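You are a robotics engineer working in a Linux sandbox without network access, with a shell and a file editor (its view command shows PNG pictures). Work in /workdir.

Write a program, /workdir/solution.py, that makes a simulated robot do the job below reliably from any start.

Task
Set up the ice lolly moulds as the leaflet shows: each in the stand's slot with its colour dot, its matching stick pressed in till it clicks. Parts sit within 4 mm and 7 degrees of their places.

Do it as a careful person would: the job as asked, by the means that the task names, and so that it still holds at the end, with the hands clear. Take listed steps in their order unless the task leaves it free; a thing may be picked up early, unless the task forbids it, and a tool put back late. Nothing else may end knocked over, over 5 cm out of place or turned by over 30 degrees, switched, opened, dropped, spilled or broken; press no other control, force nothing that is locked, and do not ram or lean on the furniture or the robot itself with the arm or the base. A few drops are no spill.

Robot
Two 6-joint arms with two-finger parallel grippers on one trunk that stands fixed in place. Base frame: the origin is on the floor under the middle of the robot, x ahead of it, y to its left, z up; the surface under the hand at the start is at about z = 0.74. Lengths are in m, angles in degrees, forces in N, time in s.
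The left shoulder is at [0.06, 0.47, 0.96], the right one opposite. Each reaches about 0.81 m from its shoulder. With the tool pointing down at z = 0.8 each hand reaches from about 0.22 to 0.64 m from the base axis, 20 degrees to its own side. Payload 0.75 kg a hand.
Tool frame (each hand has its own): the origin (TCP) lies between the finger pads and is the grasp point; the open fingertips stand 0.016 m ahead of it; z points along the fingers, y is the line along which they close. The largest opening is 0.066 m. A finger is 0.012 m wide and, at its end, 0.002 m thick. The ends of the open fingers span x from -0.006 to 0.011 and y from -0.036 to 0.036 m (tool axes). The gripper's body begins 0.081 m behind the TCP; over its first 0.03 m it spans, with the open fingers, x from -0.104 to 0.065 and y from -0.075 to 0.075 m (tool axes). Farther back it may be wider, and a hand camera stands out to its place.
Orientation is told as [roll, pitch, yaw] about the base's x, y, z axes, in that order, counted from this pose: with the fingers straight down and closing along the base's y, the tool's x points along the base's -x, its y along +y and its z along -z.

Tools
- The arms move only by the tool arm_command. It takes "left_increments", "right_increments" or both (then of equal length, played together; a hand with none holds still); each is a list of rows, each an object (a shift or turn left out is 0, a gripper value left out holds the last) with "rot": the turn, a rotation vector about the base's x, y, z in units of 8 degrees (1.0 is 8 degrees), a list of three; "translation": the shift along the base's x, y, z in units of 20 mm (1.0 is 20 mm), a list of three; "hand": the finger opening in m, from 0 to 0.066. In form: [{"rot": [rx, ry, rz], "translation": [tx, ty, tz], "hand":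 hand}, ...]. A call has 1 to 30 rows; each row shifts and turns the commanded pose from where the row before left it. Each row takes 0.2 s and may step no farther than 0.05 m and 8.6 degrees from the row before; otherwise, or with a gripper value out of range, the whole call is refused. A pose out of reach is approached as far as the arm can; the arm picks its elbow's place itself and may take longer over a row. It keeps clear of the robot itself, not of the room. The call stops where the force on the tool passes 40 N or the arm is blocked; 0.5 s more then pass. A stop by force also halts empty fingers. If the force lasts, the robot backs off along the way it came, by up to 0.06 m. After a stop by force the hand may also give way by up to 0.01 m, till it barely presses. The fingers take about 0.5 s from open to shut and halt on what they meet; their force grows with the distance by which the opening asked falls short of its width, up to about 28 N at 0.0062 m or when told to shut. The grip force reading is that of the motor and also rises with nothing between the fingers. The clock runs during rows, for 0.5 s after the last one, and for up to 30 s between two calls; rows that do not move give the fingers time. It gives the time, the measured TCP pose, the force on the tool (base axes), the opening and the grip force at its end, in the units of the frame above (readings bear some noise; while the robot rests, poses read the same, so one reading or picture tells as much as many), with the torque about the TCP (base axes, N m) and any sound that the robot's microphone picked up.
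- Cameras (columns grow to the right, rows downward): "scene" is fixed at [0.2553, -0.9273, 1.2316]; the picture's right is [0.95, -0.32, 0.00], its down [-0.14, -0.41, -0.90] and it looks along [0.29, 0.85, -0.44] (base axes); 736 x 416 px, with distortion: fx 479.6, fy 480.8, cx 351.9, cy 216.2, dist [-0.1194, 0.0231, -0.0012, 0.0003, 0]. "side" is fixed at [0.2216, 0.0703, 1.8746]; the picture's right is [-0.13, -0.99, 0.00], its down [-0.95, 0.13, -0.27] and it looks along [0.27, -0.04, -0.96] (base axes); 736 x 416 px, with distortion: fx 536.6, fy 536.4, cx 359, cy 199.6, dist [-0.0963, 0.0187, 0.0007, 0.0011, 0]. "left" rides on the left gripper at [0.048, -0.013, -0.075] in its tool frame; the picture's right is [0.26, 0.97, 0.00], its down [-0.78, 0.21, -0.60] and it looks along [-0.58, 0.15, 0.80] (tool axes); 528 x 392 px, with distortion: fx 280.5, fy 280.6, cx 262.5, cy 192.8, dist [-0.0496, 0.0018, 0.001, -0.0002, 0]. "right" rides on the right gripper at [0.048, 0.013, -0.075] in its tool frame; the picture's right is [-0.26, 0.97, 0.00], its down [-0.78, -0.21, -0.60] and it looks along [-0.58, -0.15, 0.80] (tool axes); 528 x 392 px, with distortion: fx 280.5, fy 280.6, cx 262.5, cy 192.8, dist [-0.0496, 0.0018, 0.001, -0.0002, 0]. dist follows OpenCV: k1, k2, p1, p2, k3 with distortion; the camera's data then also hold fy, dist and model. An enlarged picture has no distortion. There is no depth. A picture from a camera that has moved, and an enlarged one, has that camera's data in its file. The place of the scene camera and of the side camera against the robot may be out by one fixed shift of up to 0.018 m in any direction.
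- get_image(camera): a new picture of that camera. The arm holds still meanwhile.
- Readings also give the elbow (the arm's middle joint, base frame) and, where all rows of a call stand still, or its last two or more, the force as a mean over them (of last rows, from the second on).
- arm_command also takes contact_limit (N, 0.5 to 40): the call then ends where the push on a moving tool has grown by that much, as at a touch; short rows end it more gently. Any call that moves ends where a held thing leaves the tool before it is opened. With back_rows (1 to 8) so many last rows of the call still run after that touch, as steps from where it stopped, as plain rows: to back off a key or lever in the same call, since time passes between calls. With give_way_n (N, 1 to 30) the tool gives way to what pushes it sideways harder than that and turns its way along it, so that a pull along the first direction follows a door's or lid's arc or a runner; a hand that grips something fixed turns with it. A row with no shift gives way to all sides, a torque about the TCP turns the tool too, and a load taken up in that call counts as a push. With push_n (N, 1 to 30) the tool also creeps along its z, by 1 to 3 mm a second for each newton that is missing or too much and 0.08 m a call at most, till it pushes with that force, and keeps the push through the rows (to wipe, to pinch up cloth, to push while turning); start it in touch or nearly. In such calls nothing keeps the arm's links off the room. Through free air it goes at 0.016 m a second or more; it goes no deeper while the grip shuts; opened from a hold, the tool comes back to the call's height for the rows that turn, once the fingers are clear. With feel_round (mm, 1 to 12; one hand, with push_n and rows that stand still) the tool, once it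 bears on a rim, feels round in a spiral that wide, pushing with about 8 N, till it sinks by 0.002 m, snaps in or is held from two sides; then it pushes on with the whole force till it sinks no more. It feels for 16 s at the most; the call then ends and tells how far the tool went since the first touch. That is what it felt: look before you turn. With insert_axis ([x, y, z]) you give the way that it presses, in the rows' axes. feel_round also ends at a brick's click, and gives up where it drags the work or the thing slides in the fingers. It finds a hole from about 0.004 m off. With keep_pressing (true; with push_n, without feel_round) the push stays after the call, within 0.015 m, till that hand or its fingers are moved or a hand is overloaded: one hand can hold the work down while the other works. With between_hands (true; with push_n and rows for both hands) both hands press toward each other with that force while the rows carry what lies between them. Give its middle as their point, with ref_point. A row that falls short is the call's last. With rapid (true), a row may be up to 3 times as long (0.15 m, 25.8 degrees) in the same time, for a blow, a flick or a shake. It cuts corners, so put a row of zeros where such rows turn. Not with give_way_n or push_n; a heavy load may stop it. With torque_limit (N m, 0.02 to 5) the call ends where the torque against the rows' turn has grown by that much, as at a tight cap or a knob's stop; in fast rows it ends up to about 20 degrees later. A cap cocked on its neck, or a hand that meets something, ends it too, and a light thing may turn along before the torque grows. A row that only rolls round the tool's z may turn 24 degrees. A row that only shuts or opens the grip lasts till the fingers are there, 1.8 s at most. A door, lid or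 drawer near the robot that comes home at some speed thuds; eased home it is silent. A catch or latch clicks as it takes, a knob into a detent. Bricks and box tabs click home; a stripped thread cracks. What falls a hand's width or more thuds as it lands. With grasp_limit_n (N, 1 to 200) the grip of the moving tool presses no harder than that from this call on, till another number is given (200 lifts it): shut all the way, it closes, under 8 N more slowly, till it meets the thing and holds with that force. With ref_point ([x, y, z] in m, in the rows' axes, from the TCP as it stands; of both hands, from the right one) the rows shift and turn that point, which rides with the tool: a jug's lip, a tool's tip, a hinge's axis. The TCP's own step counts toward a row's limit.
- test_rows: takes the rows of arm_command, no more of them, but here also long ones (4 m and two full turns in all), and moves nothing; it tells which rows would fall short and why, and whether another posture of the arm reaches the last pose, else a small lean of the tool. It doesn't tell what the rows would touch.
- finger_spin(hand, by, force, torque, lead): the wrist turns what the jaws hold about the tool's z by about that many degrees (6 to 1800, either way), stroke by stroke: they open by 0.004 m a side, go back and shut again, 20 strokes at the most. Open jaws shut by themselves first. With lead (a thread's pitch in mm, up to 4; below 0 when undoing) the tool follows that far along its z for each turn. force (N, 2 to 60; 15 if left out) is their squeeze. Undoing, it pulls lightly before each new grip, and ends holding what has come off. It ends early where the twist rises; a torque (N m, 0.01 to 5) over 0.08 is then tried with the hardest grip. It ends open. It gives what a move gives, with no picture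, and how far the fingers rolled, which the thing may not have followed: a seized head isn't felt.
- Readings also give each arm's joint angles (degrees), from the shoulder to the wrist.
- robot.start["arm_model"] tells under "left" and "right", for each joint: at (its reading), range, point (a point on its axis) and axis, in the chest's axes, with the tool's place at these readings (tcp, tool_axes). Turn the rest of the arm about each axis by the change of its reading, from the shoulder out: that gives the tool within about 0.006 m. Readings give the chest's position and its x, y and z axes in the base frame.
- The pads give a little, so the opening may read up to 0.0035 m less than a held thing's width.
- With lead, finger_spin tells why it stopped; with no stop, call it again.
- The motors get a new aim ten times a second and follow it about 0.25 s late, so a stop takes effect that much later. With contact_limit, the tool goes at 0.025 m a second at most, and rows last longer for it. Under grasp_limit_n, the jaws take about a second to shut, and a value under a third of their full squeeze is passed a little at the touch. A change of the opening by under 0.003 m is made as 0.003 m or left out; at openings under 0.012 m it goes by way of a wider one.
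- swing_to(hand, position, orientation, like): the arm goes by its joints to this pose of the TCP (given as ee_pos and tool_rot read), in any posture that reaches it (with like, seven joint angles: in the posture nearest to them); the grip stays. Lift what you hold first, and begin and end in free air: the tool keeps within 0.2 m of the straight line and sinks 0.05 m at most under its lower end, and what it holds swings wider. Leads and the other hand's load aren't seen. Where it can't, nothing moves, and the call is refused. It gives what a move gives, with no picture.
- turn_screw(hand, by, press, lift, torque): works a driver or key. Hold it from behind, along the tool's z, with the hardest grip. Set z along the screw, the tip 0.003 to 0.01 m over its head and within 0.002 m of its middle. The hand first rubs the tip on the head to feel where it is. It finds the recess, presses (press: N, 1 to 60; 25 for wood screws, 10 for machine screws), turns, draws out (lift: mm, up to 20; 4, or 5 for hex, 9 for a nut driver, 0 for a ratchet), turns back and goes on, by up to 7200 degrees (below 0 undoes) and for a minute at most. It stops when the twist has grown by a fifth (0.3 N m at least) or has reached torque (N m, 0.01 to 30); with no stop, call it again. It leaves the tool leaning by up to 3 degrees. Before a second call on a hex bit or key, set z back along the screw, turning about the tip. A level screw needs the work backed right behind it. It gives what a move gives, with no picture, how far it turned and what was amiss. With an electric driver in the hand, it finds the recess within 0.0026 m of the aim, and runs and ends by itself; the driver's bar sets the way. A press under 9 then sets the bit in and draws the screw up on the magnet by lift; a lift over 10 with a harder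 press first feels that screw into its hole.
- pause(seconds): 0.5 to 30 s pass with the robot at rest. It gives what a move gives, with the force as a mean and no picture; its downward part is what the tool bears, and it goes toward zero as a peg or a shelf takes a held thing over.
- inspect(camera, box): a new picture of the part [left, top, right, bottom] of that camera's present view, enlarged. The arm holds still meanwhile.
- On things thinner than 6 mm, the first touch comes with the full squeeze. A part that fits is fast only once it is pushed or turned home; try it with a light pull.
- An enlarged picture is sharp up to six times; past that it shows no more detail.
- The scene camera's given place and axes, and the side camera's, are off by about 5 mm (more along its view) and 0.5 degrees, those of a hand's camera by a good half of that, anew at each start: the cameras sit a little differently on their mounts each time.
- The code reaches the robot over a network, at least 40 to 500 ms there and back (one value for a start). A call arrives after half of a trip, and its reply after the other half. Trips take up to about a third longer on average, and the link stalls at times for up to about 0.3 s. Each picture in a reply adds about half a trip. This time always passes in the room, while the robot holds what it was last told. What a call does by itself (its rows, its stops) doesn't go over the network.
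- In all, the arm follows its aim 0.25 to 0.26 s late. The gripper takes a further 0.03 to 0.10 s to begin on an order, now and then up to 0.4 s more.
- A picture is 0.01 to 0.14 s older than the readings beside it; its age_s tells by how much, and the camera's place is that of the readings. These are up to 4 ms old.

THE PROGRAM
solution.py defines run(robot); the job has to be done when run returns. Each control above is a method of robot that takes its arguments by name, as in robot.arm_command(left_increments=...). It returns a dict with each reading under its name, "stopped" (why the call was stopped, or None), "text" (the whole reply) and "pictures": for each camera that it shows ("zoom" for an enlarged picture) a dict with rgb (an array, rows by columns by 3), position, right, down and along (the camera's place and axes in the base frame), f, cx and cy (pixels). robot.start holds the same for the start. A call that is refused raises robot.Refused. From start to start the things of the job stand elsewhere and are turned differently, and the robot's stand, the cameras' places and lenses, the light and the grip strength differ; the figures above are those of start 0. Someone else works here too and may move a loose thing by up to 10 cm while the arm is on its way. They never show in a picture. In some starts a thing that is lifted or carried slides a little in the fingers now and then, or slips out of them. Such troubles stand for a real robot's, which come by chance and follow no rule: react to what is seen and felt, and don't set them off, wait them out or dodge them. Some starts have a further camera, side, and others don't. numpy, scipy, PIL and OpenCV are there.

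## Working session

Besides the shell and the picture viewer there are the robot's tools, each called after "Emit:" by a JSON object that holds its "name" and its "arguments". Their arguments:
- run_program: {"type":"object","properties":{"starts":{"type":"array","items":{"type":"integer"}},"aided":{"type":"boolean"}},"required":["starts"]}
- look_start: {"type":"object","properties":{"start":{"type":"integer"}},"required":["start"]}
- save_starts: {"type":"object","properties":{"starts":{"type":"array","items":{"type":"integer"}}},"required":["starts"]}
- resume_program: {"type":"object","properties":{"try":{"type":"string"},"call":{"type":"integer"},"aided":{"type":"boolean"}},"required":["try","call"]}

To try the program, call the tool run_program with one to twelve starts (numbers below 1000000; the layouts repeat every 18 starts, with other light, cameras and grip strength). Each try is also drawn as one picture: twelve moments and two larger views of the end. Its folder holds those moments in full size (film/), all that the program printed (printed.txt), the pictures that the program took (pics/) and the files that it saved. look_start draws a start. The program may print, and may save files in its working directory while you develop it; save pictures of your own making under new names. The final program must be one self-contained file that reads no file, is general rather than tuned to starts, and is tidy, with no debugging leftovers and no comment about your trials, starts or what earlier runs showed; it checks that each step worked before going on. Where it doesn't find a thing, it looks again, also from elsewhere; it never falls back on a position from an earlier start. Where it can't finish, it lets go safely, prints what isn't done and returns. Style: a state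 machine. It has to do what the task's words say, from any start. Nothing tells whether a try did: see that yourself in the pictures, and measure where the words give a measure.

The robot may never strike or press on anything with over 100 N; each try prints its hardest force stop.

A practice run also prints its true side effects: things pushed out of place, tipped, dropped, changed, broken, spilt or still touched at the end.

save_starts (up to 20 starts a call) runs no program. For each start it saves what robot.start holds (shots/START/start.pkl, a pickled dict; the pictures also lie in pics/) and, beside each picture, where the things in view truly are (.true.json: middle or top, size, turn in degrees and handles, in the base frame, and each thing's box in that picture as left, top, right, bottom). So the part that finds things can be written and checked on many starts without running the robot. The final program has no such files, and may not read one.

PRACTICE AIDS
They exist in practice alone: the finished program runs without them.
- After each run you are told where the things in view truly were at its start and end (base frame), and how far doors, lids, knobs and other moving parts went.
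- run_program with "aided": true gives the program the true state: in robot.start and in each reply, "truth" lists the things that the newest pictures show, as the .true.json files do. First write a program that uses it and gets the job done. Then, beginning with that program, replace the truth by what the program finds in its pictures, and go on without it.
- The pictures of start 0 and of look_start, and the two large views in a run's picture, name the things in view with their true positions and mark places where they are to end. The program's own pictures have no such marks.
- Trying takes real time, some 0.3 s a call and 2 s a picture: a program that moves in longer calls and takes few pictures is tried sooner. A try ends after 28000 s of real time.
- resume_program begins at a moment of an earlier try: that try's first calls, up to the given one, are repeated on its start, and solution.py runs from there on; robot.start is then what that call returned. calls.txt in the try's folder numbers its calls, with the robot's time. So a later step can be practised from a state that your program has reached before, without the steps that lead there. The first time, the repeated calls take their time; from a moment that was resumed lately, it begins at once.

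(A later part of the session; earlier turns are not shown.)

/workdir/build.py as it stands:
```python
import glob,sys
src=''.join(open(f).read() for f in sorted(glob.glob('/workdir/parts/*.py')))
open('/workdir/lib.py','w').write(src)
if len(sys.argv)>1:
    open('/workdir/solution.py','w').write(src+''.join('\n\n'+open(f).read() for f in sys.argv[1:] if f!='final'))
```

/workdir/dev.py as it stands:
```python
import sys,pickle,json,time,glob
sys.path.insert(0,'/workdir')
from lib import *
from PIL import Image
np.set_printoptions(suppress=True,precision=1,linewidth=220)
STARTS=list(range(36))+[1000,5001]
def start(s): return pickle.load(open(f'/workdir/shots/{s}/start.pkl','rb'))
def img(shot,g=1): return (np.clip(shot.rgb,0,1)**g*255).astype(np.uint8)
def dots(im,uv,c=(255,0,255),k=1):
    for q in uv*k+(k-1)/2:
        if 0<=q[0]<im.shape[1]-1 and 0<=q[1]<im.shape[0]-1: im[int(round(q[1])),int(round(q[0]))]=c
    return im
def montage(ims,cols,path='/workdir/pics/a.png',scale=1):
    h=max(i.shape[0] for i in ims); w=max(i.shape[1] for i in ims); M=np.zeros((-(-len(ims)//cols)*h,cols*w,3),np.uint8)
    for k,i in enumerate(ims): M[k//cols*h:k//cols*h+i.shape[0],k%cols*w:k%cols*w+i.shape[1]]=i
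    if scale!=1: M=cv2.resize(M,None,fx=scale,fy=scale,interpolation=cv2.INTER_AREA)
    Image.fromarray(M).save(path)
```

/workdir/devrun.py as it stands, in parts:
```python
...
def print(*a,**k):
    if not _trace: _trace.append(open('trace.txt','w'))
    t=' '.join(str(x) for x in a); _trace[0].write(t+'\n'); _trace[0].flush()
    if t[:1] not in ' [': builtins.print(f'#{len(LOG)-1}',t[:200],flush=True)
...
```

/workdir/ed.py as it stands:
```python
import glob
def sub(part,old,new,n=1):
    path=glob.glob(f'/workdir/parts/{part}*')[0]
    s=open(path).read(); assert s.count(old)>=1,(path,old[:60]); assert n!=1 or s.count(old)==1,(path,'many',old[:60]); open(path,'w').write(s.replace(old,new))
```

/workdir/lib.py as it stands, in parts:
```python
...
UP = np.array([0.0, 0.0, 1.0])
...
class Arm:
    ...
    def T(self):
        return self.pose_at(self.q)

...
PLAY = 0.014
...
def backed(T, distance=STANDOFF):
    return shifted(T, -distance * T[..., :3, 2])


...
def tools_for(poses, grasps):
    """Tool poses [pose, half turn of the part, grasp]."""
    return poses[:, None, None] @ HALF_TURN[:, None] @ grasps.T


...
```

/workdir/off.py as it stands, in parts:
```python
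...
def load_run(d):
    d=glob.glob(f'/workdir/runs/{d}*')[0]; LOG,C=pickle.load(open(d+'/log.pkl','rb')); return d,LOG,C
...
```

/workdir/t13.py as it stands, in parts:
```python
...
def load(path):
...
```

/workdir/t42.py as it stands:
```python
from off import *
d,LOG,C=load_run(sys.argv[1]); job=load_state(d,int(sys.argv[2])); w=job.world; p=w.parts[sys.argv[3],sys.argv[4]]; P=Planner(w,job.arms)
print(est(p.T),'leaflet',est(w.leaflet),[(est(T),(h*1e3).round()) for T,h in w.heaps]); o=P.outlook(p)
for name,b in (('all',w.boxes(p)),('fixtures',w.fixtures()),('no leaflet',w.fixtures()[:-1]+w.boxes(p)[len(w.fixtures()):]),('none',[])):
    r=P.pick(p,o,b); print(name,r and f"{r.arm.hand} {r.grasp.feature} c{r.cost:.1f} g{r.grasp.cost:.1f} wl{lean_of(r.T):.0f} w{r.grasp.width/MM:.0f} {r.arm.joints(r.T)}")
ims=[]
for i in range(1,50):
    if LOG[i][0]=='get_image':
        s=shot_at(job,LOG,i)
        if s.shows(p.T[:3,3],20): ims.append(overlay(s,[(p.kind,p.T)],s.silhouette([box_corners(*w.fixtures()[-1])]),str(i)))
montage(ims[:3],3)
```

```bash
cd /workdir && cat parts/30_shapes.py parts/60_world.py parts/80_scout.py
```

```text
# ---------------------------------------------------------------- the things' shapes (convex pieces, z up)

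HUES = {"green": 115, "red": 0, "blue": 217, "yellow": 48, "purple": 275, "orange": 22}
SLOT_PLACES = (np.arange(6) - 2.5) * 0.052
STAND_SIZE = np.array([0.328, 0.084, 0.044])
STAND_TOP = TABLE + STAND_SIZE[2]
DOT_OFFSET = -0.0323
DOTS = np.c_[SLOT_PLACES, np.full(6, DOT_OFFSET), np.zeros(6)]
STICK_IN_MOULD = pose(p=(0, 0, 0.0325))


def ring(half_x, half_y, z, corners=40):
    """A rounded rectangle, sizes in mm."""
    angle = np.arange(corners) * 2 * np.pi / corners
    c, s = np.cos(angle), np.sin(angle)
    radius = (np.abs(c) ** 5 + np.abs(s) ** 5) ** -0.2
    return np.c_[half_x * radius * c, half_y * radius * s, np.full(corners, z)] * MM


def tab(half_x, root, end, radius, bevel):
    """A flat tongue with a rounded end, from root to end (half width, z); sizes in mm."""
    angle, way = np.linspace(0, np.pi / 2, 5), np.sign(end[1] - root[1])
    corners = []
    for x, inset in {(half_x, bevel), (half_x - bevel, 0)}:
        y = np.r_[root[0] - inset, end[0] - radius + (radius - inset) * np.cos(angle)]
        z = np.r_[root[1], end[1] - way * (radius - (radius - inset) * np.sin(angle))]
        corners += [np.c_[np.full(6, sx * x), sy * y, z] for sx in (1, -1) for sy in (1, -1)]
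    return np.vstack(corners) * MM


def faces(solid):
    return np.unique(ConvexHull(solid).equations.round(6), axis=0)


RIM, FOOT, FLANGE = ring(15.5, 23.5, 37.5), ring(11.5, 19.5, -37.5), ring(17.8, 25.8, 5)
MOUTH, INNER_FLOOR = ring(12.7, 20.7, 37.5), ring(10.3, 18.3, -34.5)
SOLIDS = {
    "mould": [np.vstack([RIM, FOOT])],
    "stick": [np.vstack([FLANGE, ring(17.8, 25.8, 8), ring(16.7, 24.7, 9)]),
              np.vstack([ring(12, 20.2, 5), ring(10.7, 19, -1), ring(10, 18, -2)]),
              tab(5, (8.7, 9), (11.5, 46.5), 8.8, 1.2), tab(1.5, (5.2, -2), (5.2, -46.7), 5, 0)],
}
SHAPES = {**SOLIDS, "seated mould": [np.vstack([RIM, ring(13.5, 21.5, 0)])], "seated stick": SOLIDS["stick"][::2]}
FACES = {shape: [faces(solid) for solid in solids] for shape, solids in SHAPES.items()}
CREASES = {"mould": [RIM, FOOT], "stick": [FLANGE], "seated mould": [RIM], "seated stick": [FLANGE]}

FINGER_SECTIONS = ((15.3, -1.2, 8.6, -0.3, 1.5), (-28.7, -16.6, 17.3, 3.8, 21.2), (-50, -25, 29, 5.8, 25.5))


def fingers(opening, sections=FINGER_SECTIONS):
    """Both fingers in the tool frame, from cross sections (z, x from, x to, inner y, outer y) in mm."""
    corners = np.array([(x, y, z) for z, *box in sections for x in box[:2] for y in box[2:]]) * MM
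    return [(corners + [0, opening / 2, 0]) * [1, side, 1] for side in (1, -1)]


PINCH = np.array([3.7, 0, 9]) * MM
HALF_TURN = pose(about(2, [0, 180]))
RESTS = {"mould": {"upright": np.eye(3), "flat": about(1, 87), "edgewise": about(1, 87) @ about(2, 90),
                   "upside down": about(1, 180)},
         "stick": {"flat": about(1, 109), "propped": about(1, 97), "edgewise": about(1, 114) @ about(2, 90),
                   "blade down": about(1, 72), "leaning": about(1, 52), "upright": np.eye(3)}}


# ---------------------------------------------------------------- what stands where, and what touches what

def shut_hand(hand):
    """The shut gripper as balls (x, y, z, radius) in the tool frame, padded more the farther they are from the tips."""
    sections, balls = np.array(FINGER_SECTIONS)[::-1], []
    for z in (14.5, 8, 0, -9, -19, -29, -40, -50, -61):
        x_from, x_to, inner, outer = (np.interp(z, sections[:, 0], column) for column in sections.T[1:])
        radius = (outer - inner) / 2
        balls += [(x, side * (inner + radius), z, radius) for side in (1, -1)
                  for x in np.linspace(x_from + 0.8 * radius, x_to - 0.8 * radius, 3)]
    balls += [(x, y, -85, 14) for x in (-9, 9) for y in np.linspace(-64, 64, 7)]
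    camera = -13 * SIDE[hand]
    balls += [(56, camera, -79, 17), (38, camera, -92, 14), (22, 0, -100, 16), (-5, 0, -110, 32), (-42, 0, -112, 28),
              (-86, -11, -115, 22), (-86, 11, -115, 22), (-72, 0, -125, 26), (0, 0, -150, 34), (0, 0, -200, 36)]
    balls = np.array(balls) * MM
    balls[:, 3] += 0.03 * np.linalg.norm(balls[:, :3] - PINCH, axis=1)
    return balls


SHUT_HANDS = {hand: shut_hand(hand) for hand in HANDS}
IN_FINGER = SHUT_HANDS["left"][:, 2] > -0.07


def hand_balls(hand, opening):
    balls = SHUT_HANDS[hand]
    return balls + np.multiply.outer(opening, np.outer(np.sign(balls[:, 1]) * IN_FINGER, [0, 0.5, 0, 0]))


def part_balls(kind):
    if kind == "mould":
        balls = [(0, y, z, 13.5 + z / 19) for y in (-8, 8) for z in (-27, -9, 9, 27)]
    else:
        balls = [(0, y, z, 4.5) for y in (-6.5, 6.5) for z in (16, 25, 34, 42)]
        balls += [(0, y, z, 2.5) for y in (-3, 3) for z in (-12, -20, -28, -36, -44)]
        balls += [(*point[:2] / MM, 6, 2.5) for point in ring(15.5, 23.5, 0, 16)] + [(0, y, 2, 5) for y in (-13, 13)]
    return np.array(balls) * MM


def placed(T, balls):
    centres = apply(T, balls[..., :3])
    return np.concatenate([centres, np.broadcast_to(balls[..., 3:], centres.shape[:-1] + (1,))], -1)


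def box(T, centre, half):
    """A box in the frame T, sizes in mm."""
    return T @ pose(p=np.array(centre) * MM), np.array(half) * MM


BENCH_TOP = box(np.eye(4), (0, 0, 700), (200, 800, 100))
BENCH = BENCH_TOP[0], BENCH_TOP[1] + 0.045


def part_boxes(kind, T):
    if kind == "mould":
        return [box(T, (0, 0, 18), (15, 23, 19.5)), box(T, (0, 0, -19), (13, 21, 18.5))]
    return [box(T, (0, 0, 27), (4.5, 11, 20)), box(T, (0, 0, 7), (17.5, 25.5, 2)),
            box(T, (0, 0, 1.5), (12, 20, 3.5)), box(T, (0, 0, -24), (2, 5.3, 23))]


def clearance(balls, boxes, floor=TABLE, enough=0.03):
    """Least gap between each set of balls and the boxes or the floor, looked at up to enough."""
    flat = balls.reshape(-1, 4)
    gaps = np.minimum(flat[:, 2] - flat[:, 3] - floor, enough)
    low, high = (flat[:, :3] - flat[:, 3:] - enough).T.copy(), (flat[:, :3] + flat[:, 3:] + enough).T.copy()
    for T, half in boxes:
        spread = np.abs(T[:3, :3]) @ half
        near = np.flatnonzero(low[2] < T[2, 3] + spread[2])
        for axis in (1, 0):
            near = near[(low[axis, near] < T[axis, 3] + spread[axis]) & (high[axis, near] > T[axis, 3] - spread[axis])]
        out = np.abs((flat[near, :3] - T[:3, 3]) @ T[:3, :3]) - half
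        distance = np.linalg.norm(np.maximum(out, 0), axis=1) + np.minimum(out.max(1), 0)
        gaps[near] = np.minimum(gaps[near], distance - flat[near, 3])
    return gaps.reshape(balls.shape[:-1]).min(-1)


def blocked(eyes, points, boxes):
    """[eye, point]: whether one of the boxes is in between. What is right round the point does not count."""
    hit = np.zeros((len(eyes), len(points)), bool)
    for T, half in boxes:
        start, end = apply(inverse(T), eyes)[:, None], apply(inverse(T), points)
        shares = [(sign * half - start) / (end - start + 1e-12) for sign in (1, -1)]
        hit |= np.maximum(np.minimum(*shares).max(-1), 0) < np.minimum(np.maximum(*shares).min(-1), 0.96)
    return hit


def gap_between(A, B):
    """Least gap between two sets of balls (or stacks of them)."""
    distance = np.linalg.norm(A[..., :, None, :3] - B[..., None, :, :3], axis=-1)
    return (distance - A[..., :, None, 3] - B[..., None, :, 3]).min((-1, -2))


def link_balls(arm, q):
    elbow, wrist = links(arm.hand, q + arm.errors[:6])[:2]
    share = np.linspace(0.1, 1, 6)[:, None]
    centres = wrist[..., None, :] * (1 - share) + elbow[..., None, :] * share
    return np.concatenate([centres, np.full(centres.shape[:-1] + (1,), 0.04)], -1)


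def arm_balls(arm, q, opening=None):
    """Gripper, forearm and whatever the gripper holds, at joint angles q."""
    balls = hand_balls(arm.hand, arm.opening if opening is None else opening)
    if arm.held:
        balls = np.vstack([balls, placed(arm.in_hand, part_balls(arm.held.kind))])
    return np.concatenate([placed(arm.pose_at(q), balls), link_balls(arm, q)], -2)


def lowest(kind, T):
    return apply(T, np.vstack(SOLIDS[kind]))[..., 2].min(-1)


def resting(kind, R, place, floor=TABLE):
    """The pose of a part that is turned by R and rests on the floor."""
    T = pose(R, np.asarray(place) * [1, 1, 0])
    return shifted(T, (floor - lowest(kind, T))[..., None] * UP)


@dataclass(eq=False)
class Part:
    kind: str
    colour: str
    T: np.ndarray = None
    last_place: np.ndarray = None
    studied: bool = False
    seated: bool = False
    setbacks: int = 0
    stops: int = 0

    def __str__(self):
        return f"{self.colour} {self.kind}"

    def lose(self, near):
        self.T, self.last_place, self.seated = None, near[:3, 3], False


@dataclass
class World:
    parts: dict = field(default_factory=lambda: {(kind, colour): Part(kind, colour) for kind in SOLIDS for colour in HUES})
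    order: list = field(default_factory=list)
    stand: np.ndarray = None
    drainer: np.ndarray = None
    leaflet: np.ndarray = None
    heaps: list = field(default_factory=list)

    def goal(self, part):
        slot = self.stand @ pose(p=(SLOT_PLACES[self.order.index(part.colour)], 0, 0))
        return slot @ STICK_IN_MOULD if part.kind == "stick" else slot

    def partner(self, part):
        return self.parts["stick" if part.kind == "mould" else "mould", part.colour]

    def steps(self):
        """The leaflet's steps: three moulds, the other three, then their sticks in the same way."""
        return [[self.parts[kind, colour] for colour in half] for kind in SOLIDS
                for half in (self.order[:3], self.order[3:])]

    def loose(self):
        return [part for part in self.parts.values() if part.T is not None and not part.seated]

    def occupied(self, place):
        return any(np.linalg.norm(part.T[:3, 3] - place) < 0.03 for part in self.parts.values() if part.T is not None)

    def move_stand(self, T):
        for part in self.parts.values():
            if part.seated:
                part.T = T @ inverse(self.stand) @ part.T
        self.stand = T

    def stand_box(self):
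        return box(self.stand, (0, 0, -22), STAND_SIZE / 2 / MM)

    def drainer_boxes(self):
        if self.drainer is None:
            return []
        return [box(self.drainer, (0, 0, -2), (80, 100, 2)), box(self.drainer, (0, 98, -31), (80, 2, 31)),
                box(self.drainer, (0, -98, -31), (80, 2, 31)), box(self.drainer, (0, 0, -62), (108, 108, 4))]

    def escape(self, part):
        """The shift that brings a part out from under the drainer's top; None if it is not under it."""
        if self.drainer is not None:
            x, y, z = apply(inverse(self.drainer) @ part.T, np.vstack(SOLIDS[part.kind])).T
            x, outward = x * np.sign(x.mean()), self.drainer[:3, 0] * np.sign(x.mean())
            if z.max() < 0.005 and ((x < 0.085) & (np.abs(y) < 0.1)).any():
                return outward * (0.088 - x.min())

    def fixtures(self):
        boxes = [box(pose(p=shoulder(hand)), (0, 0, -100), (90, 90, 160)) for hand in HANDS]
        boxes += [BENCH] + self.drainer_boxes() + self.heaps
        if self.stand is not None:
            boxes.append(self.stand_box())
        if self.leaflet is not None:
            boxes.append(box(self.leaflet @ pose(about(1, 27)), (40, 0, 150), (44, 215, 155)))
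        return boxes

    def boxes(self, *without):
        return self.fixtures() + [piece for part in self.parts.values() if part.T is not None and part not in without
                                  for piece in part_boxes(part.kind, part.T)]


# ---------------------------------------------------------------- looking about

# Tool poses of the left arm (x, y, azimuth, lean, roll) from which its camera covers its half of the table.
SWEEP = ((0.32, 0.35, -45, 45, -135), (0.56, 0.45, 0, 30, -135), (0.62, 0.35, 0, 30, -135),
         (0.56, 0.25, -20, 45, -135), (0.52, 0.08, -45, 45, -135), (0.38, 0.15, -45, 30, -135),
         (0.32, 0.05, -45, 30, -135))
# Views of the stand by the left arm: place along it, azimuth, lean, roll and distance.
STAND_VIEWS = ((0.04, -10, 30, -90, 0.27), (0.06, -15, 25, 0, 0.25), (0.06, -30, 30, 30, 0.28))
LOOKALIKES = pose(np.array([about(2, 90), about(1, 180), about(1, 180) @ about(2, 90)]))
# Ways in which a part can lie between the fingers.
PINCHED = [pose(about(1, swing), PINCH) @ pose(about(2, roll), (x, 0, z)) for swing in range(0, 360, 15)
           for roll in (0, 90) for x in (-0.008, 0, 0.008) for z in np.arange(-0.036, 0.04, 0.009)]
# Ways in which it can be askew there.
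SLIPS = np.array([nudged(pose(p=PINCH), step) @ pose(p=-PINCH)
                  for step in itertools.product((-6, 0, 6), [0], (0, 6), *[(-18, 0, 18)] * 3)])


def corners(shape, T):
    return apply(T, np.vstack([solid[::len(solid) // 12] for solid in SHAPES[shape]]))


class Scout:
    """Keeps the picture of the world true, with the hands' cameras."""

    def __init__(self, world, arms, navigator):
        self.world, self.arms, self.navigator = world, arms, navigator

    def view(self, arm, goal):
        self.navigator.travel(arm, goal, None if arm.held else WIDE_OPEN)
        return arm.look()

    def view_of(self, arm, part, points, near):
        """A picture of these points of the part, and round it, from somewhere near that tool pose."""
        return self.view(arm, self.navigator.vantage(arm, near, points, arm.opening if arm.held else WIDE_OPEN, part))

    def sweep(self, arm):
        side = SIDE[arm.hand]
        self.navigator.make_room_for(arm)
        return [self.view(arm, pose(aim(azimuth * side, lean, roll * side), (x, y * side, 1.1)))
                for x, y, azimuth, lean, roll in SWEEP]

    def stand_views(self, arm, middle):
        side, shots = SIDE[arm.hand], []
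        self.navigator.make_room_for(arm)
        for along, azimuth, lean, roll, distance in STAND_VIEWS:
            R = aim(azimuth * side, lean, roll * side)
            eye = middle + [0, along * side, 0] - distance * sight_line(arm, R)
            T = pose(R, np.maximum(eye - R @ arm.mount[:3, 3], [-1, -1, 0.92]))
            if np.isfinite(strain(arm.joints(T))):
                shots.append(self.view(arm, T))
        return shots

    def survey(self):
        """Look over the whole table, calibrate the arms on the stand and find everything."""
        world, shots = self.world, []
        for arm in self.arms.values():
            shots += self.sweep(arm)
            arm.balance(shots)
            places = [place for shot in shots for _, place in dot_row(shot)]
            if places:
                shots += self.stand_views(arm, np.mean(places, 0) - [DOT_OFFSET, 0, 0])
        row = max(map(dot_row, shots[::-1]), key=len)
        if len(row) < 6:
            raise Setback("the stand's dots are not to be seen")
        world.order = [colour for colour, _ in row]
        world.stand = calibrate(self.arms.values(), shots, world.order, stand_from(row, world.order))
        for arm in self.arms.values():
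            arm.balance(shots, box_corners(*world.stand_box()))
        self.find_fixtures(shots)
        for colour in HUES:
            for kind, T in find_pair(shots, world, colour).items():
                world.parts[kind, colour].T = T

    def find_fixtures(self, shots):
        world = self.world
        drainer, leaflet = find_drainer(shots), find_leaflet(shots, world.stand)
        world.drainer = world.drainer if drainer is None else drainer
        world.leaflet = world.leaflet if leaflet is None else leaflet
        world.heaps = find_heaps(shots)

    def stand_seen(self, shot):
        """Correct the pose of the stand from one picture, if it is about where it was thought to be."""
        world, prior = self.world, belief((4, 4, 2), (0.6, 0.6, 1.5))
        fit = stand_fit(shot, world.order, levelled(world.stand, STAND_TOP), prior, wide=True)
        if fit.support < 35 or not dots_near(shot, world.order, fit.T, 0.002):
            return False
        world.move_stand(fit.T)
        return True

    def find_stand(self):
        """Look for the stand anew, first where it was and then over the whole table."""
        world, arms = self.world, [arm for arm in self.arms.values() if not arm.held]
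        for look in (lambda arm: self.stand_views(arm, world.stand[:3, 3]), self.sweep):
            for arm in arms:
                shot = max(look(arm), key=lambda shot: len(dot_row(shot)), default=None)
                if shot and dot_row(shot):
                    world.move_stand(stand_from(dot_row(shot), world.order))
                    self.stand_seen(shot)
                    return
        raise Setback("the stand is not to be seen")

    def apart_from_partner(self, shot, part):
        """The shot, allowing for the other part of that colour if that one is in the stand or in the hand."""
        partner = self.world.partner(part)
        if partner is shot.arm.held:
            return shot.with_twin(partner.kind, shot.arm.T @ shot.arm.in_hand)
        return shot.with_twin(partner.kind, partner.T) if partner.seated else shot

    def lying_fit(self, shot, part, starts, prior):
        shot = sifted(self.apart_from_partner(shot, part), self.world, part.colour)
        return best_fit(shot, part.kind, part.colour, starts, prior, cover_for(shot, self.world, part.colour))

    def recognised(self, shot, part):
        """Correct the pose of a lying part from a picture of all of it, if that shows it as it was thought to lie."""
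        prior = belief((6, 6, 3), (4, 4, 8))
        starts = [nudged(part.T, np.r_[shift, 0, 0, 0]) for shift in np.vstack([np.zeros(3), circle(8, 4)])]
        fit = self.lying_fit(shot, part, starts, prior)
        doubt = fit.score < 0.75 or self.lying_fit(shot, part, fit.T @ LOOKALIKES, prior).gain > fit.gain + 10
        if fit.score < 0.6 or fit.length < 30 or (doubt and not part.studied):
            return False
        part.T = fit.T
        for other in self.world.loose():
            if other is not part and apart(other.T, part.T)[0] < 130 and shot.shows(corners(other.kind, other.T)).all():
                fit = self.lying_fit(shot, other, [other.T], prior)
                other.T = fit.T if fit.score > 0.8 and fit.length > 150 else other.T
        return True

    def still_there(self, shot, part):
        """Correct the pose of a lying part from close by, unless the picture speaks against its being there."""
        fit = self.lying_fit(shot, part, [part.T], belief((3, 3, 1.5), (1.5, 1.5, 4)))
        if fit.score > 0.6 and fit.length > 30 and np.less(apart(fit.T, part.T), (8, 12)).all():
            part.T = fit.T
            return True
        return fit.length < 60

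    def seen_in_hand(self, shot, arm, spread=((4, 1.5, 4), (2.5, 8, 2.5))):
        """Correct the pose of the part in that arm's fingers; the spread is given in the tool's axes."""
        part, tool = arm.held, arm.T
        shot = self.apart_from_partner(shot, part)
        cover = hiding(shot, part.colour)

        def fit_from(in_hand, least=0):
            prior = belief(*np.maximum(spread, least), tool[:3, :3], tool[:3, :3] @ (PINCH - in_hand[:3, 3]))
            return best_fit(shot, part.kind, part.colour, [tool @ in_hand], prior, cover)

        def likeliest(guesses):
            proof = evidence(shot, part.colour, cover)
            return sorted(guesses, key=lambda guess: -proof[shot.silhouette(SOLIDS[part.kind], tool @ guess)].sum())

        fit = fit_from(arm.in_hand)
        if fit.score < 0.8:
            guesses = [shifted(arm.in_hand, slide * UP) for slide in (0.005, 0.01)]
            rivals = [fit_from(guess) for guess in guesses + unlike(likeliest(PINCHED)[:80], 10, 20)[:12]]
            rivals += [fit_from(guess, [[2], [6]]) for guess in unlike(likeliest(SLIPS @ arm.in_hand)[:40], 6, 12)[:8]]
            fit = max([fit] + [rival for rival in rivals if rival.score > 0.7],
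                      key=lambda rival: rival.gain - sum(mismatch(rival.T, tool @ arm.in_hand)) / 2)
        if fit.score < 0.6 or fit.length < 40:
            return False
        arm.in_hand = inverse(tool) @ fit.T
        return True

    def seen_in_slot(self, shot, part):
        """Correct the pose of a mould, or of a stick with its mould, that is in the stand."""
        goal, slot = self.world.goal(part), self.world.goal(self.world.parts["mould", part.colour])
        shot, prior = self.apart_from_partner(shot, part), belief((2, 2, 2), (3, 3, 3), lever=slot[:3, 3] - goal[:3, 3])
        starts = [nudged(slot, (0, 0, 0, *tip, 0)) @ inverse(slot) @ goal
                  for tip in ((0, 0), (8, 0), (-8, 0), (0, 8), (0, -8))]
        shape, cover = "seated " + part.kind, hiding(shot, part.colour)
        fit = best_fit(shot, shape, part.colour, starts, prior, cover, goal)
        if apart(fit.T, goal)[1] > 5:
            prior = belief((2, 2, 2), (10, 10, 5), lever=slot[:3, 3] - fit.T[:3, 3])
            fit = best_fit(shot, shape, part.colour, [fit.T, nudged(fit.T, difference(fit.T, goal) / 2)], prior, cover)
        if fit.score < 0.65 or fit.length < 80:
            return False
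        part.T = fit.T
        if part.kind == "stick":
            self.world.partner(part).T = fit.T @ inverse(STICK_IN_MOULD)
        return True

    def confirm(self, part):
        """Find the stand anew with a free hand and see whether the part is in its place there."""
        self.find_stand()
        place = self.world.goal(part)[:3, 3]
        arm = min((arm for arm in self.arms.values() if not arm.held), key=lambda arm: -SIDE[arm.hand] * place[1])
        if not any([self.seen_in_slot(shot, part) for shot in self.stand_views(arm, place)]):
            part.lose(self.world.goal(part))
            raise Setback(f"the {part} is not in its place")

    def study(self, part, place):
        """Look at a place from three sides and take the part's pose from that, if it lies there."""
        options = {arm: self.navigator.viewpoints(arm, place) for arm in self.arms.values() if not arm.held}
        arm = max(options, key=lambda arm: np.exp(-options[arm][2]).sum())
        (q, eyes, costs), shots = options[arm], []
        self.navigator.make_room_for(arm)
        for _ in range(min(3, len(q))):
            best = costs.argmin()
            shots.append(self.apart_from_partner(self.view(arm, q[best]), part))
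            costs = costs + 5 * np.exp(-np.square(np.linalg.norm(unit(eyes - place) - unit(eyes[best] - place), axis=1) / 0.5))
        found = sightings(shots, self.world, part.colour, thorough=True)
        for k, guess in enumerate(found):
            expected = np.linalg.norm(guess.T[:3, 3] - place) < 0.1 and not self.world.occupied(guess.T[:3, 3])
            if guess.kind == part.kind and (expected or guess.quality > 0.7) and all(
                    apart(other.T, guess.T)[0] > 30 for other in found[:k]):
                part.T, part.studied = guess.T, True
                return True
        return False

    def locate(self, part):
        """Look over the table anew, then for the part: where it was, where its colour shows, under the drainer."""
        world, shots = self.world, [shot for arm in self.arms.values() for shot in self.sweep(arm)]
        self.find_fixtures(shots)
        shots = [sifted(self.apart_from_partner(shot, part), world, part.colour) for shot in shots]
        leads = [guess.T[:3, 3] for guess in sightings(shots, world, part.colour) if guess.kind == part.kind][:2]
        if part.last_place is not None:
            leads.append(np.r_[part.last_place[:2], TABLE + 0.025])
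        leads += [shot.on_level(pixel, TABLE + 0.025) for shot, pixel in patches_of(shots, part.colour, 1)]
        leads = sorted(leads, key=world.occupied)[:5]
        if world.drainer is not None:
            leads.append(world.drainer[:3, 3] - 0.04 * UP)
        return any(self.study(part, place) for k, place in enumerate(leads)
                   if all(np.linalg.norm(place - other) > 0.05 for other in leads[:k]))
```

```bash
cd /workdir && python - <<'E'
import pickle,glob
s=pickle.load(open(sorted(glob.glob('shots/*/start.pkl'))[0],'rb'))
import json
am=s['arm_model']
for h in ('left','right'):
    print(h)
    x=am[h]
    print(str(x)[:1500])
E
cat off.py | head -60; ls runs/027_start11; cat runs/027_start11/printed.txt | cut -c1-200 | head -40
```

```text
left
{'at': [43.42, 19.35, 0.0, 81.61, 0.11, 79.63, 43.28], 'range': [[-175.0, 175.0], [-104.0, 70.0], [0.0, 0.0], [2.0, 178.0], [-175.0, 175.0], [-105.0, 126.0], [-175.0, 175.0]], 'point': [[0.06, 0.47, -0.048], [0.06, 0.47, 0.0], [0.06, 0.47, 0.0], [0.173, 0.363, 0.2633], [0.3156, 0.2281, 0.2253], [0.3869, 0.1606, 0.2062], [0.386, 0.1612, 0.1015]], 'axis': [[0.0, 0.0, -1.0], [0.6873, 0.7263, 0.0], [0.0, 0.0, 0.0], [0.6873, 0.7263, 0.0], [-0.7131, 0.6748, 0.1902], [0.6871, 0.7266, -0.0019], [0.0089, -0.0058, 0.9999]], 'slides': [False, False, False, False, False, False, False], 'tcp': [0.3852, 0.1618, 0.0065], 'tool_axes': [[-1.0, 0.0012, 0.0081], [0.0013, 1.0, 0.0058], [-0.0081, 0.0058, -1.0]]}
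right
{'at': [51.6, 15.03, 0.0, 76.38, 0.03, 89.22, 51.43], 'range': [[-175.0, 175.0], [-104.0, 70.0], [0.0, 0.0], [2.0, 178.0], [-175.0, 175.0], [-105.0, 126.0], [-175.0, 175.0]], 'point': [[0.06, -0.47, -0.0481], [0.06, -0.47, 0.0], [0.06, -0.47, 0.0], [0.144, -0.364, 0.2743], [0.2682, -0.2073, 0.2694], [0.3303, -0.1289, 0.2669], [0.3295, -0.1298, 0.1622]], 'axis': [[0.0, 0.0, 1.0], [-0.7837, 0.6211, 0.0], [0.0, 0.0, 0.0], [-0.7837, 0.6211, 0.0], [0.6209, 0.7835, -0.0246], [-0.7837, 0.6211, 0.0005], [-0.0073, -0.0083, -0.9999]], 'slides': [False, False, False, False, False, False, False], 'tcp': [0.3289, -0.1306, 0.0672], 'tool_axes': [[-1.0, -0.0022, 0.0065], [-0.0022, 1.0, -0.0083], [-0.0065, -0.0083, -0.9999]]}
from dev import *
import lib,os
def load_run(d):
    d=glob.glob(f'/workdir/runs/{d}*')[0]; LOG,C=pickle.load(open(d+'/log.pkl','rb')); return d,LOG,C
def load_state(d,call):
    n=max(n for n in (int(os.path.basename(f)[6:-4]) for f in glob.glob(d+'/state_*.pkl')) if n<=call)
    class Un(pickle.Unpickler):
        def persistent_load(s,p): return None if p=='robot' else getattr(lib,p)
    return Un(open(f'{d}/state_{n}.pkl','rb')).load()[0]
def shot_at(job,LOG,i):
    h=LOG[i][1]['camera']; arm=job.arms[h]; arm.take(next(r for n,k,r in LOG[i::-1] if h+'_ee_pos' in r)); return arm.look(LOG[i][2]['pictures'][h])
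def truth_at(LOG,i,name):
    return next((t for n,k,r in LOG[i::-1] for t in r.get('truth',[]) if t['name']==name),None)
def est(T): return 'None' if T is None else f"{(T[:3,3]*1e3).round().astype(int).tolist()} {np.arccos(np.clip(T[2,2],-1,1))/DEG:.0f} {heading(T[:,2] if abs(T[2,2])<.95 else T[:,0]):.0f}"
def overlay(sh,items=(),mask=None,label=''):
    im=img(sh).copy()
    if mask is not None: im[mask]=im[mask]//2+np.uint8([0,100,100])
    for kind,T in items:
        for p in lines_of(sh,kind,T)[:,3:5]: cv2.circle(im,tuple(np.round(p).astype(int).tolist()),1,(0,255,255),-1)
    cv2.putText(im,label,(3,14),0,.5,(255,0,255),1); return im
calls.txt
film
film.png
log.pkl
pics
printed.txt
solution.py
state_100.pkl
state_101.pkl
state_138.pkl
state_139.pkl
state_176.pkl
state_177.pkl
state_214.pkl
state_215.pkl
state_252.pkl
state_253.pkl
state_290.pkl
state_291.pkl
state_328.pkl
state_329.pkl
state_345.pkl
state_373.pkl
state_391.pkl
state_418.pkl
state_435.pkl
state_44.pkl
state_480.pkl
state_522.pkl
state_568.pkl
state_611.pkl
state_629.pkl
state_672.pkl
state_688.pkl
state_733.pkl
state_74.pkl
trace.txt
#100 green mould, choose: there is no way to take it
#138 green mould, choose: there is no way to take it
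#176 green mould, choose: there is no way to take it
#214 green mould, choose: there is no way to take it
#252 green mould, choose: there is no way to take it
#290 green mould, choose: there is no way to take it
#328 green mould, choose: there is no way to take it
#748 Not done: green mould, green stick
#748 END 1177s gm 342/0 rm 1/0 bm 1/0 ym 1/0 pm 1/0 om 1/0 gs 583/109 rs 1/0 bs 1/0 ys 1/0 ps 1/0 os 1/0
```

```bash
cd /workdir && cat dev.py | head -40; ls shots | tr '\n' ' '; ls shots/11 shots/11/pics; python - <<'E'
import json,glob,numpy as np
rows=[]
for d in glob.glob('shots/*/'):
    s=int(d.split('/')[1]); seen={}
    for f in glob.glob(d+'pics/*.true.json'):
        t=json.load(open(f))
        t=t if isinstance(t,list) else t.get('things',t)
        for x in t: seen[x['name']]=x
    for n,x in seen.items():
        if 'mould' in n or 'stick' in n:
            p=np.array(x.get('middle') or x.get('top') or x.get('pos'))
            r=min(np.hypot(p[0]-.06,p[1]-y) for y in (.47,-.47))
            rows.append((r,s,s%18,n,p.round(3).tolist()))
rows.sort(reverse=True)
for r in rows[:30]: print(round(r[0],3),*r[1:])
E
```

```text
import sys,pickle,json,time,glob
sys.path.insert(0,'/workdir')
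from lib import *
from PIL import Image
np.set_printoptions(suppress=True,precision=1,linewidth=220)
STARTS=list(range(36))+[1000,5001]
def start(s): return pickle.load(open(f'/workdir/shots/{s}/start.pkl','rb'))
def img(shot,g=1): return (np.clip(shot.rgb,0,1)**g*255).astype(np.uint8)
def dots(im,uv,c=(255,0,255),k=1):
    for q in uv*k+(k-1)/2:
        if 0<=q[0]<im.shape[1]-1 and 0<=q[1]<im.shape[0]-1: im[int(round(q[1])),int(round(q[0]))]=c
    return im
def montage(ims,cols,path='/workdir/pics/a.png',scale=1):
    h=max(i.shape[0] for i in ims); w=max(i.shape[1] for i in ims); M=np.zeros((-(-len(ims)//cols)*h,cols*w,3),np.uint8)
    for k,i in enumerate(ims): M[k//cols*h:k//cols*h+i.shape[0],k%cols*w:k%cols*w+i.shape[1]]=i
    if scale!=1: M=cv2.resize(M,None,fx=scale,fy=scale,interpolation=cv2.INTER_AREA)
    Image.fromarray(M).save(path)
0 1 10 1000 11 12 13 14 15 16 17 18 19 2 20 21 22 23 24 25 26 27 28 29 3 30 31 32 33 34 35 4 5 5001 6 7 8 9 shots/11:
pics
start.pkl

shots/11/pics:
000_left.json
000_left.png
000_left.true.json
000_right.json
000_right.png
000_right.true.json
000_scene.json
000_scene.png
000_scene.true.json
000_side.json
000_side.png
000_side.true.jsonTraceback (most recent call last):
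  File "<stdin>", line 12, in <module>
  File "<stdin>", line 12, in <genexpr>
IndexError: too many indices for array: array is 0-dimensional, but 1 were indexed
```

```bash
cd /workdir && head -c 600 shots/11/pics/000_side.true.json; echo; grep -n "true.json" *.py | head -5
```

```text
{"time_s": 0.0, "things": [{"name": "lolly stand", "centre": [0.47, -0.045, 0.762], "size": [0.328, 0.084, 0.044], "yaw": -91.0, "tilt": 0, "foot_top_z": [0.74, 0.784], "box": [299, 195, 419, 289]}, {"name": "red lolly mould", "centre": [0.34, 0.273, 0.777], "size": [0.031, 0.047, 0.075], "yaw": 139.0, "tilt": 0, "foot_top_z": [0.74, 0.815], "box": [223, 208, 242, 229]}, {"name": "orange lolly mould", "centre": [0.469, 0.228, 0.785], "size": [0.031, 0.047, 0.075], "yaw": 166.0, "tilt": 0, "foot_top_z": [0.748, 0.823], "box": [265, 175, 284, 199]}, {"name": "yellow lolly mould", "centre": [0.49
show.py:4:    for f in glob.glob(f'shots/{s}/pics/*.true.json'):
```

```bash
cd /workdir && python - <<'E'
import json,glob,numpy as np
rows=[]
for d in glob.glob('shots/*/'):
    s=int(d.split('/')[1]); seen={}
    for f in glob.glob(d+'pics/*.true.json'):
        t=json.load(open(f))['things']
        for x in t: seen[x['name']]=x
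    for n,x in seen.items():
        if 'mould' in n or 'stick' in n:
            p=np.array(x['centre'])
            r=min(np.hypot(p[0]-.06,p[1]-y) for y in (.47,-.47))
            rows.append((r,s,s%18,n,p.round(3).tolist(),x['tilt']))
rows.sort(reverse=True)
for r in rows[:30]: print(round(r[0],3),*r[1:])
E
python - <<'E'
from off import *
d,LOG,C=load_run('027_start11')
last=None
for i,(n,k,r) in enumerate(LOG):
    for t in r.get('truth',[]):
        if t['name']=='green lolly mould' and t['centre']!=last: print(i,t['centre'],t['tilt']); last=t['centre']
E
```

```text
0.758 29 11 green lolly mould [0.78, 0.233, 0.777] 0
0.758 11 11 green lolly mould [0.78, 0.233, 0.777] 0
0.729 30 12 green lolly stick [0.704, -0.128, 0.76] 109
0.729 12 12 green lolly stick [0.704, -0.128, 0.76] 109
0.707 14 14 blue lolly stick [0.596, 0.009, 0.76] 109
0.706 32 14 blue lolly stick [0.596, 0.01, 0.76] 109
0.706 30 12 blue lolly mould [0.751, 0.326, 0.754] 87
0.706 12 12 blue lolly mould [0.751, 0.326, 0.754] 87
0.705 31 13 blue lolly stick [0.615, 0.036, 0.76] 109
0.705 13 13 blue lolly stick [0.615, 0.036, 0.76] 109
0.694 19 1 purple lolly mould [0.744, 0.35, 0.777] 0
0.694 1 1 purple lolly mould [0.744, 0.35, 0.777] 0
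0.691 24 6 blue lolly mould [0.748, 0.407, 0.777] 0
0.691 6 6 blue lolly mould [0.748, 0.407, 0.777] 0
0.688 27 9 purple lolly stick [0.612, -0.06, 0.76] 109
0.688 9 9 purple lolly stick [0.612, -0.06, 0.76] 109
0.685 1000 10 yellow lolly stick [0.617, -0.072, 0.76] 109
0.685 28 10 yellow lolly stick [0.617, -0.072, 0.76] 109
0.685 10 10 yellow lolly stick [0.617, -0.072, 0.76] 109
0.684 5001 15 green lolly stick [0.68, -0.182, 0.76] 109
0.684 33 15 green lolly stick [0.68, -0.182, 0.76] 109
0.684 15 15 green lolly stick [0.68, -0.182, 0.76] 109
0.679 5001 15 green lolly mould [0.734, 0.552, 0.777] 0
0.679 33 15 green lolly mould [0.734, 0.552, 0.777] 0
0.679 15 15 green lolly mould [0.734, 0.552, 0.777] 0
0.678 25 7 purple lolly stick [0.578, 0.032, 0.76] 109
0.678 7 7 purple lolly stick [0.578, 0.032, 0.76] 109
0.677 35 17 purple lolly stick [0.593, 0.053, 0.76] 109
0.677 17 17 purple lolly stick [0.593, 0.053, 0.76] 109
0.674 18 0 green lolly mould [0.701, 0.262, 0.754] 87
0 [0.78, 0.233, 0.777] 0
```

```bash
cd /workdir && python - <<'E'
from ed import sub
sub('70','''np.array([130, 66, 150, 155, 121, 171])
    room = np.minimum(q - low, high - q) / [20, 8, 14, 40, 16, 18]''','''np.array([130, 69, 150, 155, 121, 171])
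    room = np.minimum(q - low, high - q) / [20, 12, 14, 40, 16, 18]''')
sub('70','''                if best and promise[batch[0]] >= best.cost:
                    break
                some = grasps[batch]
                tools = tools_for(part.T[None], some)[0]
                for away, play, surcharge in ((None, PLAY, 0), (UP, PLAY, 1), (None, 0.008, 2)):
                    costs =''','''                some = grasps[batch]
                for away, play, short, surcharge in MANNERS:
                    if best and promise[batch[0]] + surcharge >= best.cost or short and part.kind == "stick":
                        break
                    tools = backed(tools_for(part.T[None], some)[0], short)
                    costs =''')
sub('70','''SEAT_PLAY = 0.008
''','''SEAT_PLAY = 0.008
# Manners of picking: where the fingers come from (None: along themselves), their play, how far they stop short, cost.
MANNERS = ((None, PLAY, 0, 0), (UP, PLAY, 0, 1), (None, 0.008, 0, 2), (None, PLAY, 0.009, 4))
''')
E
python build.py && time python t42.py 027_start11 60 mould green
```

```text
[788, 227, 778] 0 48 leaflet [700, -102, 740] 0 4 [('[832, -659, 761] 0 45', array([41., 40., 21.])), ('[734, -573, 761] 0 86', array([72., 50., 21.])), ('[503, -626, 761] 0 4', array([109.,  99.,  21.]))]
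all left top c11.0 g2.2 wl55 w37 [ 14.9  69.   36.5  25.1  24.6 150. ]
fixtures left top c10.8 g1.2 wl60 w37 [ 14.8  68.5  40.8  40.2  17.3 -45. ]
no leaflet left top c11.0 g2.2 wl55 w37 [ 14.9  69.   36.5  25.1  24.6 150. ]
none left top c10.8 g1.2 wl60 w37 [ 14.8  68.5  40.8  40.2  17.3 -45. ]
real	0m5.725s
user	0m5.689s
sys	0m0.509s
```

```bash
cd /workdir && python build.py devrun.py && cat devrun.py | head -80
```

```text
import pickle,time,os,traceback
np.set_printoptions(suppress=True,precision=1,linewidth=200)
LOG=[]; TRUTH={}; CASES=[]
import builtins
_trace=[]
def print(*a,**k):
    if not _trace: _trace.append(open('trace.txt','w'))
    t=' '.join(str(x) for x in a); _trace[0].write(t+'\n'); _trace[0].flush()
    if t[:1] not in ' [': builtins.print(f'#{len(LOG)-1}',t[:200],flush=True)
class Rec:
    def __init__(s,robot): s.r=robot; s.start=robot.start; s.Refused=robot.Refused; s.note('start',{},robot.start)
    def note(s,n,k,r):
        LOG.append((n,k,r))
        for t in r.get('truth',[]): TRUTH[t['name']]=t
        if r.get('heard') or r.get('stopped'): print('     !',len(LOG)-1,r.get('heard'),str(r.get('stopped'))[:150])
    def __getattr__(s,n):
        f=getattr(s.r,n)
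        def g(**k):
            r=f(**k); s.note(n,k,r); return r
        return g
def true_of(part):
    t=TRUTH.get(f'{part.colour} lolly {part.kind}')
    return '' if not t else f"true {(np.array(t['centre'])*1e3).round().astype(int).tolist()} {t['tilt']:.0f} {t['yaw']:.0f}"
def est(T): return 'None' if T is None else f"{(T[:3,3]*1e3).round().astype(int).tolist()} {np.arccos(np.clip(T[2,2],-1,1))/DEG:.0f} {heading(T[:,0]):.0f}"
FITS=[]
_best_fit=best_fit
def best_fit(*a,**k):
    f=_best_fit(*a,**k); FITS.append(f); return f
_stand_fit=stand_fit
def stand_fit(*a,**k):
    f=_stand_fit(*a,**k); FITS.append(f); return f
def traced(name):
    f=getattr(Scout,name)
    def g(self,shot,*a,**k):
        FITS.clear(); x=a[0] if a else None
        get=lambda: self.world.stand if x is None else (x.in_hand if isinstance(x,Arm) else x.T)
        before=get(); part=x.held if isinstance(x,Arm) else x; w=self.world
        case=dict(name=name,call=len(LOG)-1,cam=shot.T.copy(),gains=shot.arm.gains,blind=np.packbits(shot.blind),stand=w.stand,drainer=w.drainer,order=w.order,tool=shot.arm.T,opening=shot.arm.opening,hand=shot.arm.hand,
                  held=shot.arm.held and (shot.arm.held.kind,shot.arm.T@shot.arm.in_hand))
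        if part: case.update(kind=part.kind,colour=part.colour,T=x.T@x.in_hand if isinstance(x,Arm) else x.T,holder=x.T if isinstance(x,Arm) else None,goal=w.goal(part),partner=w.partner(part).T if w.partner(part).seated else None,truth=TRUTH.get(f'{part.colour} lolly {part.kind}'))
        case['picture']=next((r['pictures'][shot.arm.hand] for n,k2,r in LOG[::-1] if n=='get_image' and shot.arm.hand in r['pictures'] and np.allclose(joints_near(shot.arm.hand,camera_pose(r['pictures'][shot.arm.hand])@inverse(shot.arm.given_mount),shot.q),shot.q,atol=.05)),None); case['true_stand']=TRUTH.get('lolly stand'); CASES.append(case)
        ok=f(self,shot,*a,**k); case['ok']=ok; fit=FITS[0]
        if name=='seen_in_slot': before=self.world.goal(x)
        print(f"     {name} #{len(LOG)-1} {'ok' if ok else 'NO'} s{fit.score:.2f} n{fit.support} L{fit.length:.0f} fits{len(FITS)}",difference(like(get(),before),before) if ok else '',
              [round(float(g.gain/max(fit.gain,1)),2) for g in FITS[1:2]] if name=='recognised' else '')
        return ok
    setattr(Scout,name,g)
for n in ('stand_seen','recognised','still_there','seen_in_hand','seen_in_slot'): traced(n)
_study=Scout.study
def study(self,part,place):
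    ok=_study(self,part,place); print('     study',part,(place*1e3).round(),ok,est(part.T),true_of(part),'#',len(LOG)-1); return ok
Scout.study=study
def rel(arm):
    p=arm.held; t=TRUTH.get(f'{p.colour} lolly {p.kind}'); st=TRUTH.get('lolly stand')
    if not t or not st: return ''
    if p.kind=='stick': m=TRUTH[f'{p.colour} lolly mould']; g=np.array(m['centre'])+[0,0,.0325]; mt=m['tilt']
    else: g=apply(pose(about(2,st['yaw']),np.array(st['centre'])+[0,0,.022]),np.array([[SLOT_PLACES[JOB.world.order.index(p.colour)],0,0]]))[0]; mt=0
    return f"true rel {(np.array(t['centre'])-g)*1e3} tilt {t['tilt']:.0f}/{mt:.0f} est rel {difference(arm.T@arm.in_hand,JOB.target)[:3]} F{arm.reply[arm.hand+'_contact_force']}"
_follow=Arm.follow
def follow(self,legs,*a,**k):
    _follow(self,legs,*a,**k); who=[f.name for f in traceback.extract_stack()[-5:-1]]
    if self.held and {'insert','press','lower'}&set(who): print('       ',len(LOG)-1,who[-2],rel(self))
Arm.follow=follow
class Pick(pickle.Pickler):
    def persistent_id(s,o): return 'robot' if isinstance(o,Rec) else (o.__name__ if isinstance(o,type) and o.__module__==Rec.__module__ else None)
def dev_run(robot):
    global JOB
    R=Rec(robot); t0=time.time(); job=Job(R); state=job.survey; base=0
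    if os.path.exists('/workdir/resume.txt') and robot.start['t']>1:
        path=open('/workdir/resume.txt').read().strip()
        class Un(pickle.Unpickler):
            def persistent_load(s,p): return R if p=='robot' else globals()[p]
        job,name,base=Un(open(path,'rb')).load(); job.planner=Planner(job.world,job.arms); state=getattr(job,name); LOG[:0]=[('old',{},{})]*base
    JOB=job
    try:
        while state:
            name=state.__name__; p=job.part; a=job.arm
            if name in ('choose','check') and job.planner:
                try:
                    P,job.planner=job.planner,None; o,job.outlook=job.outlook,None
```

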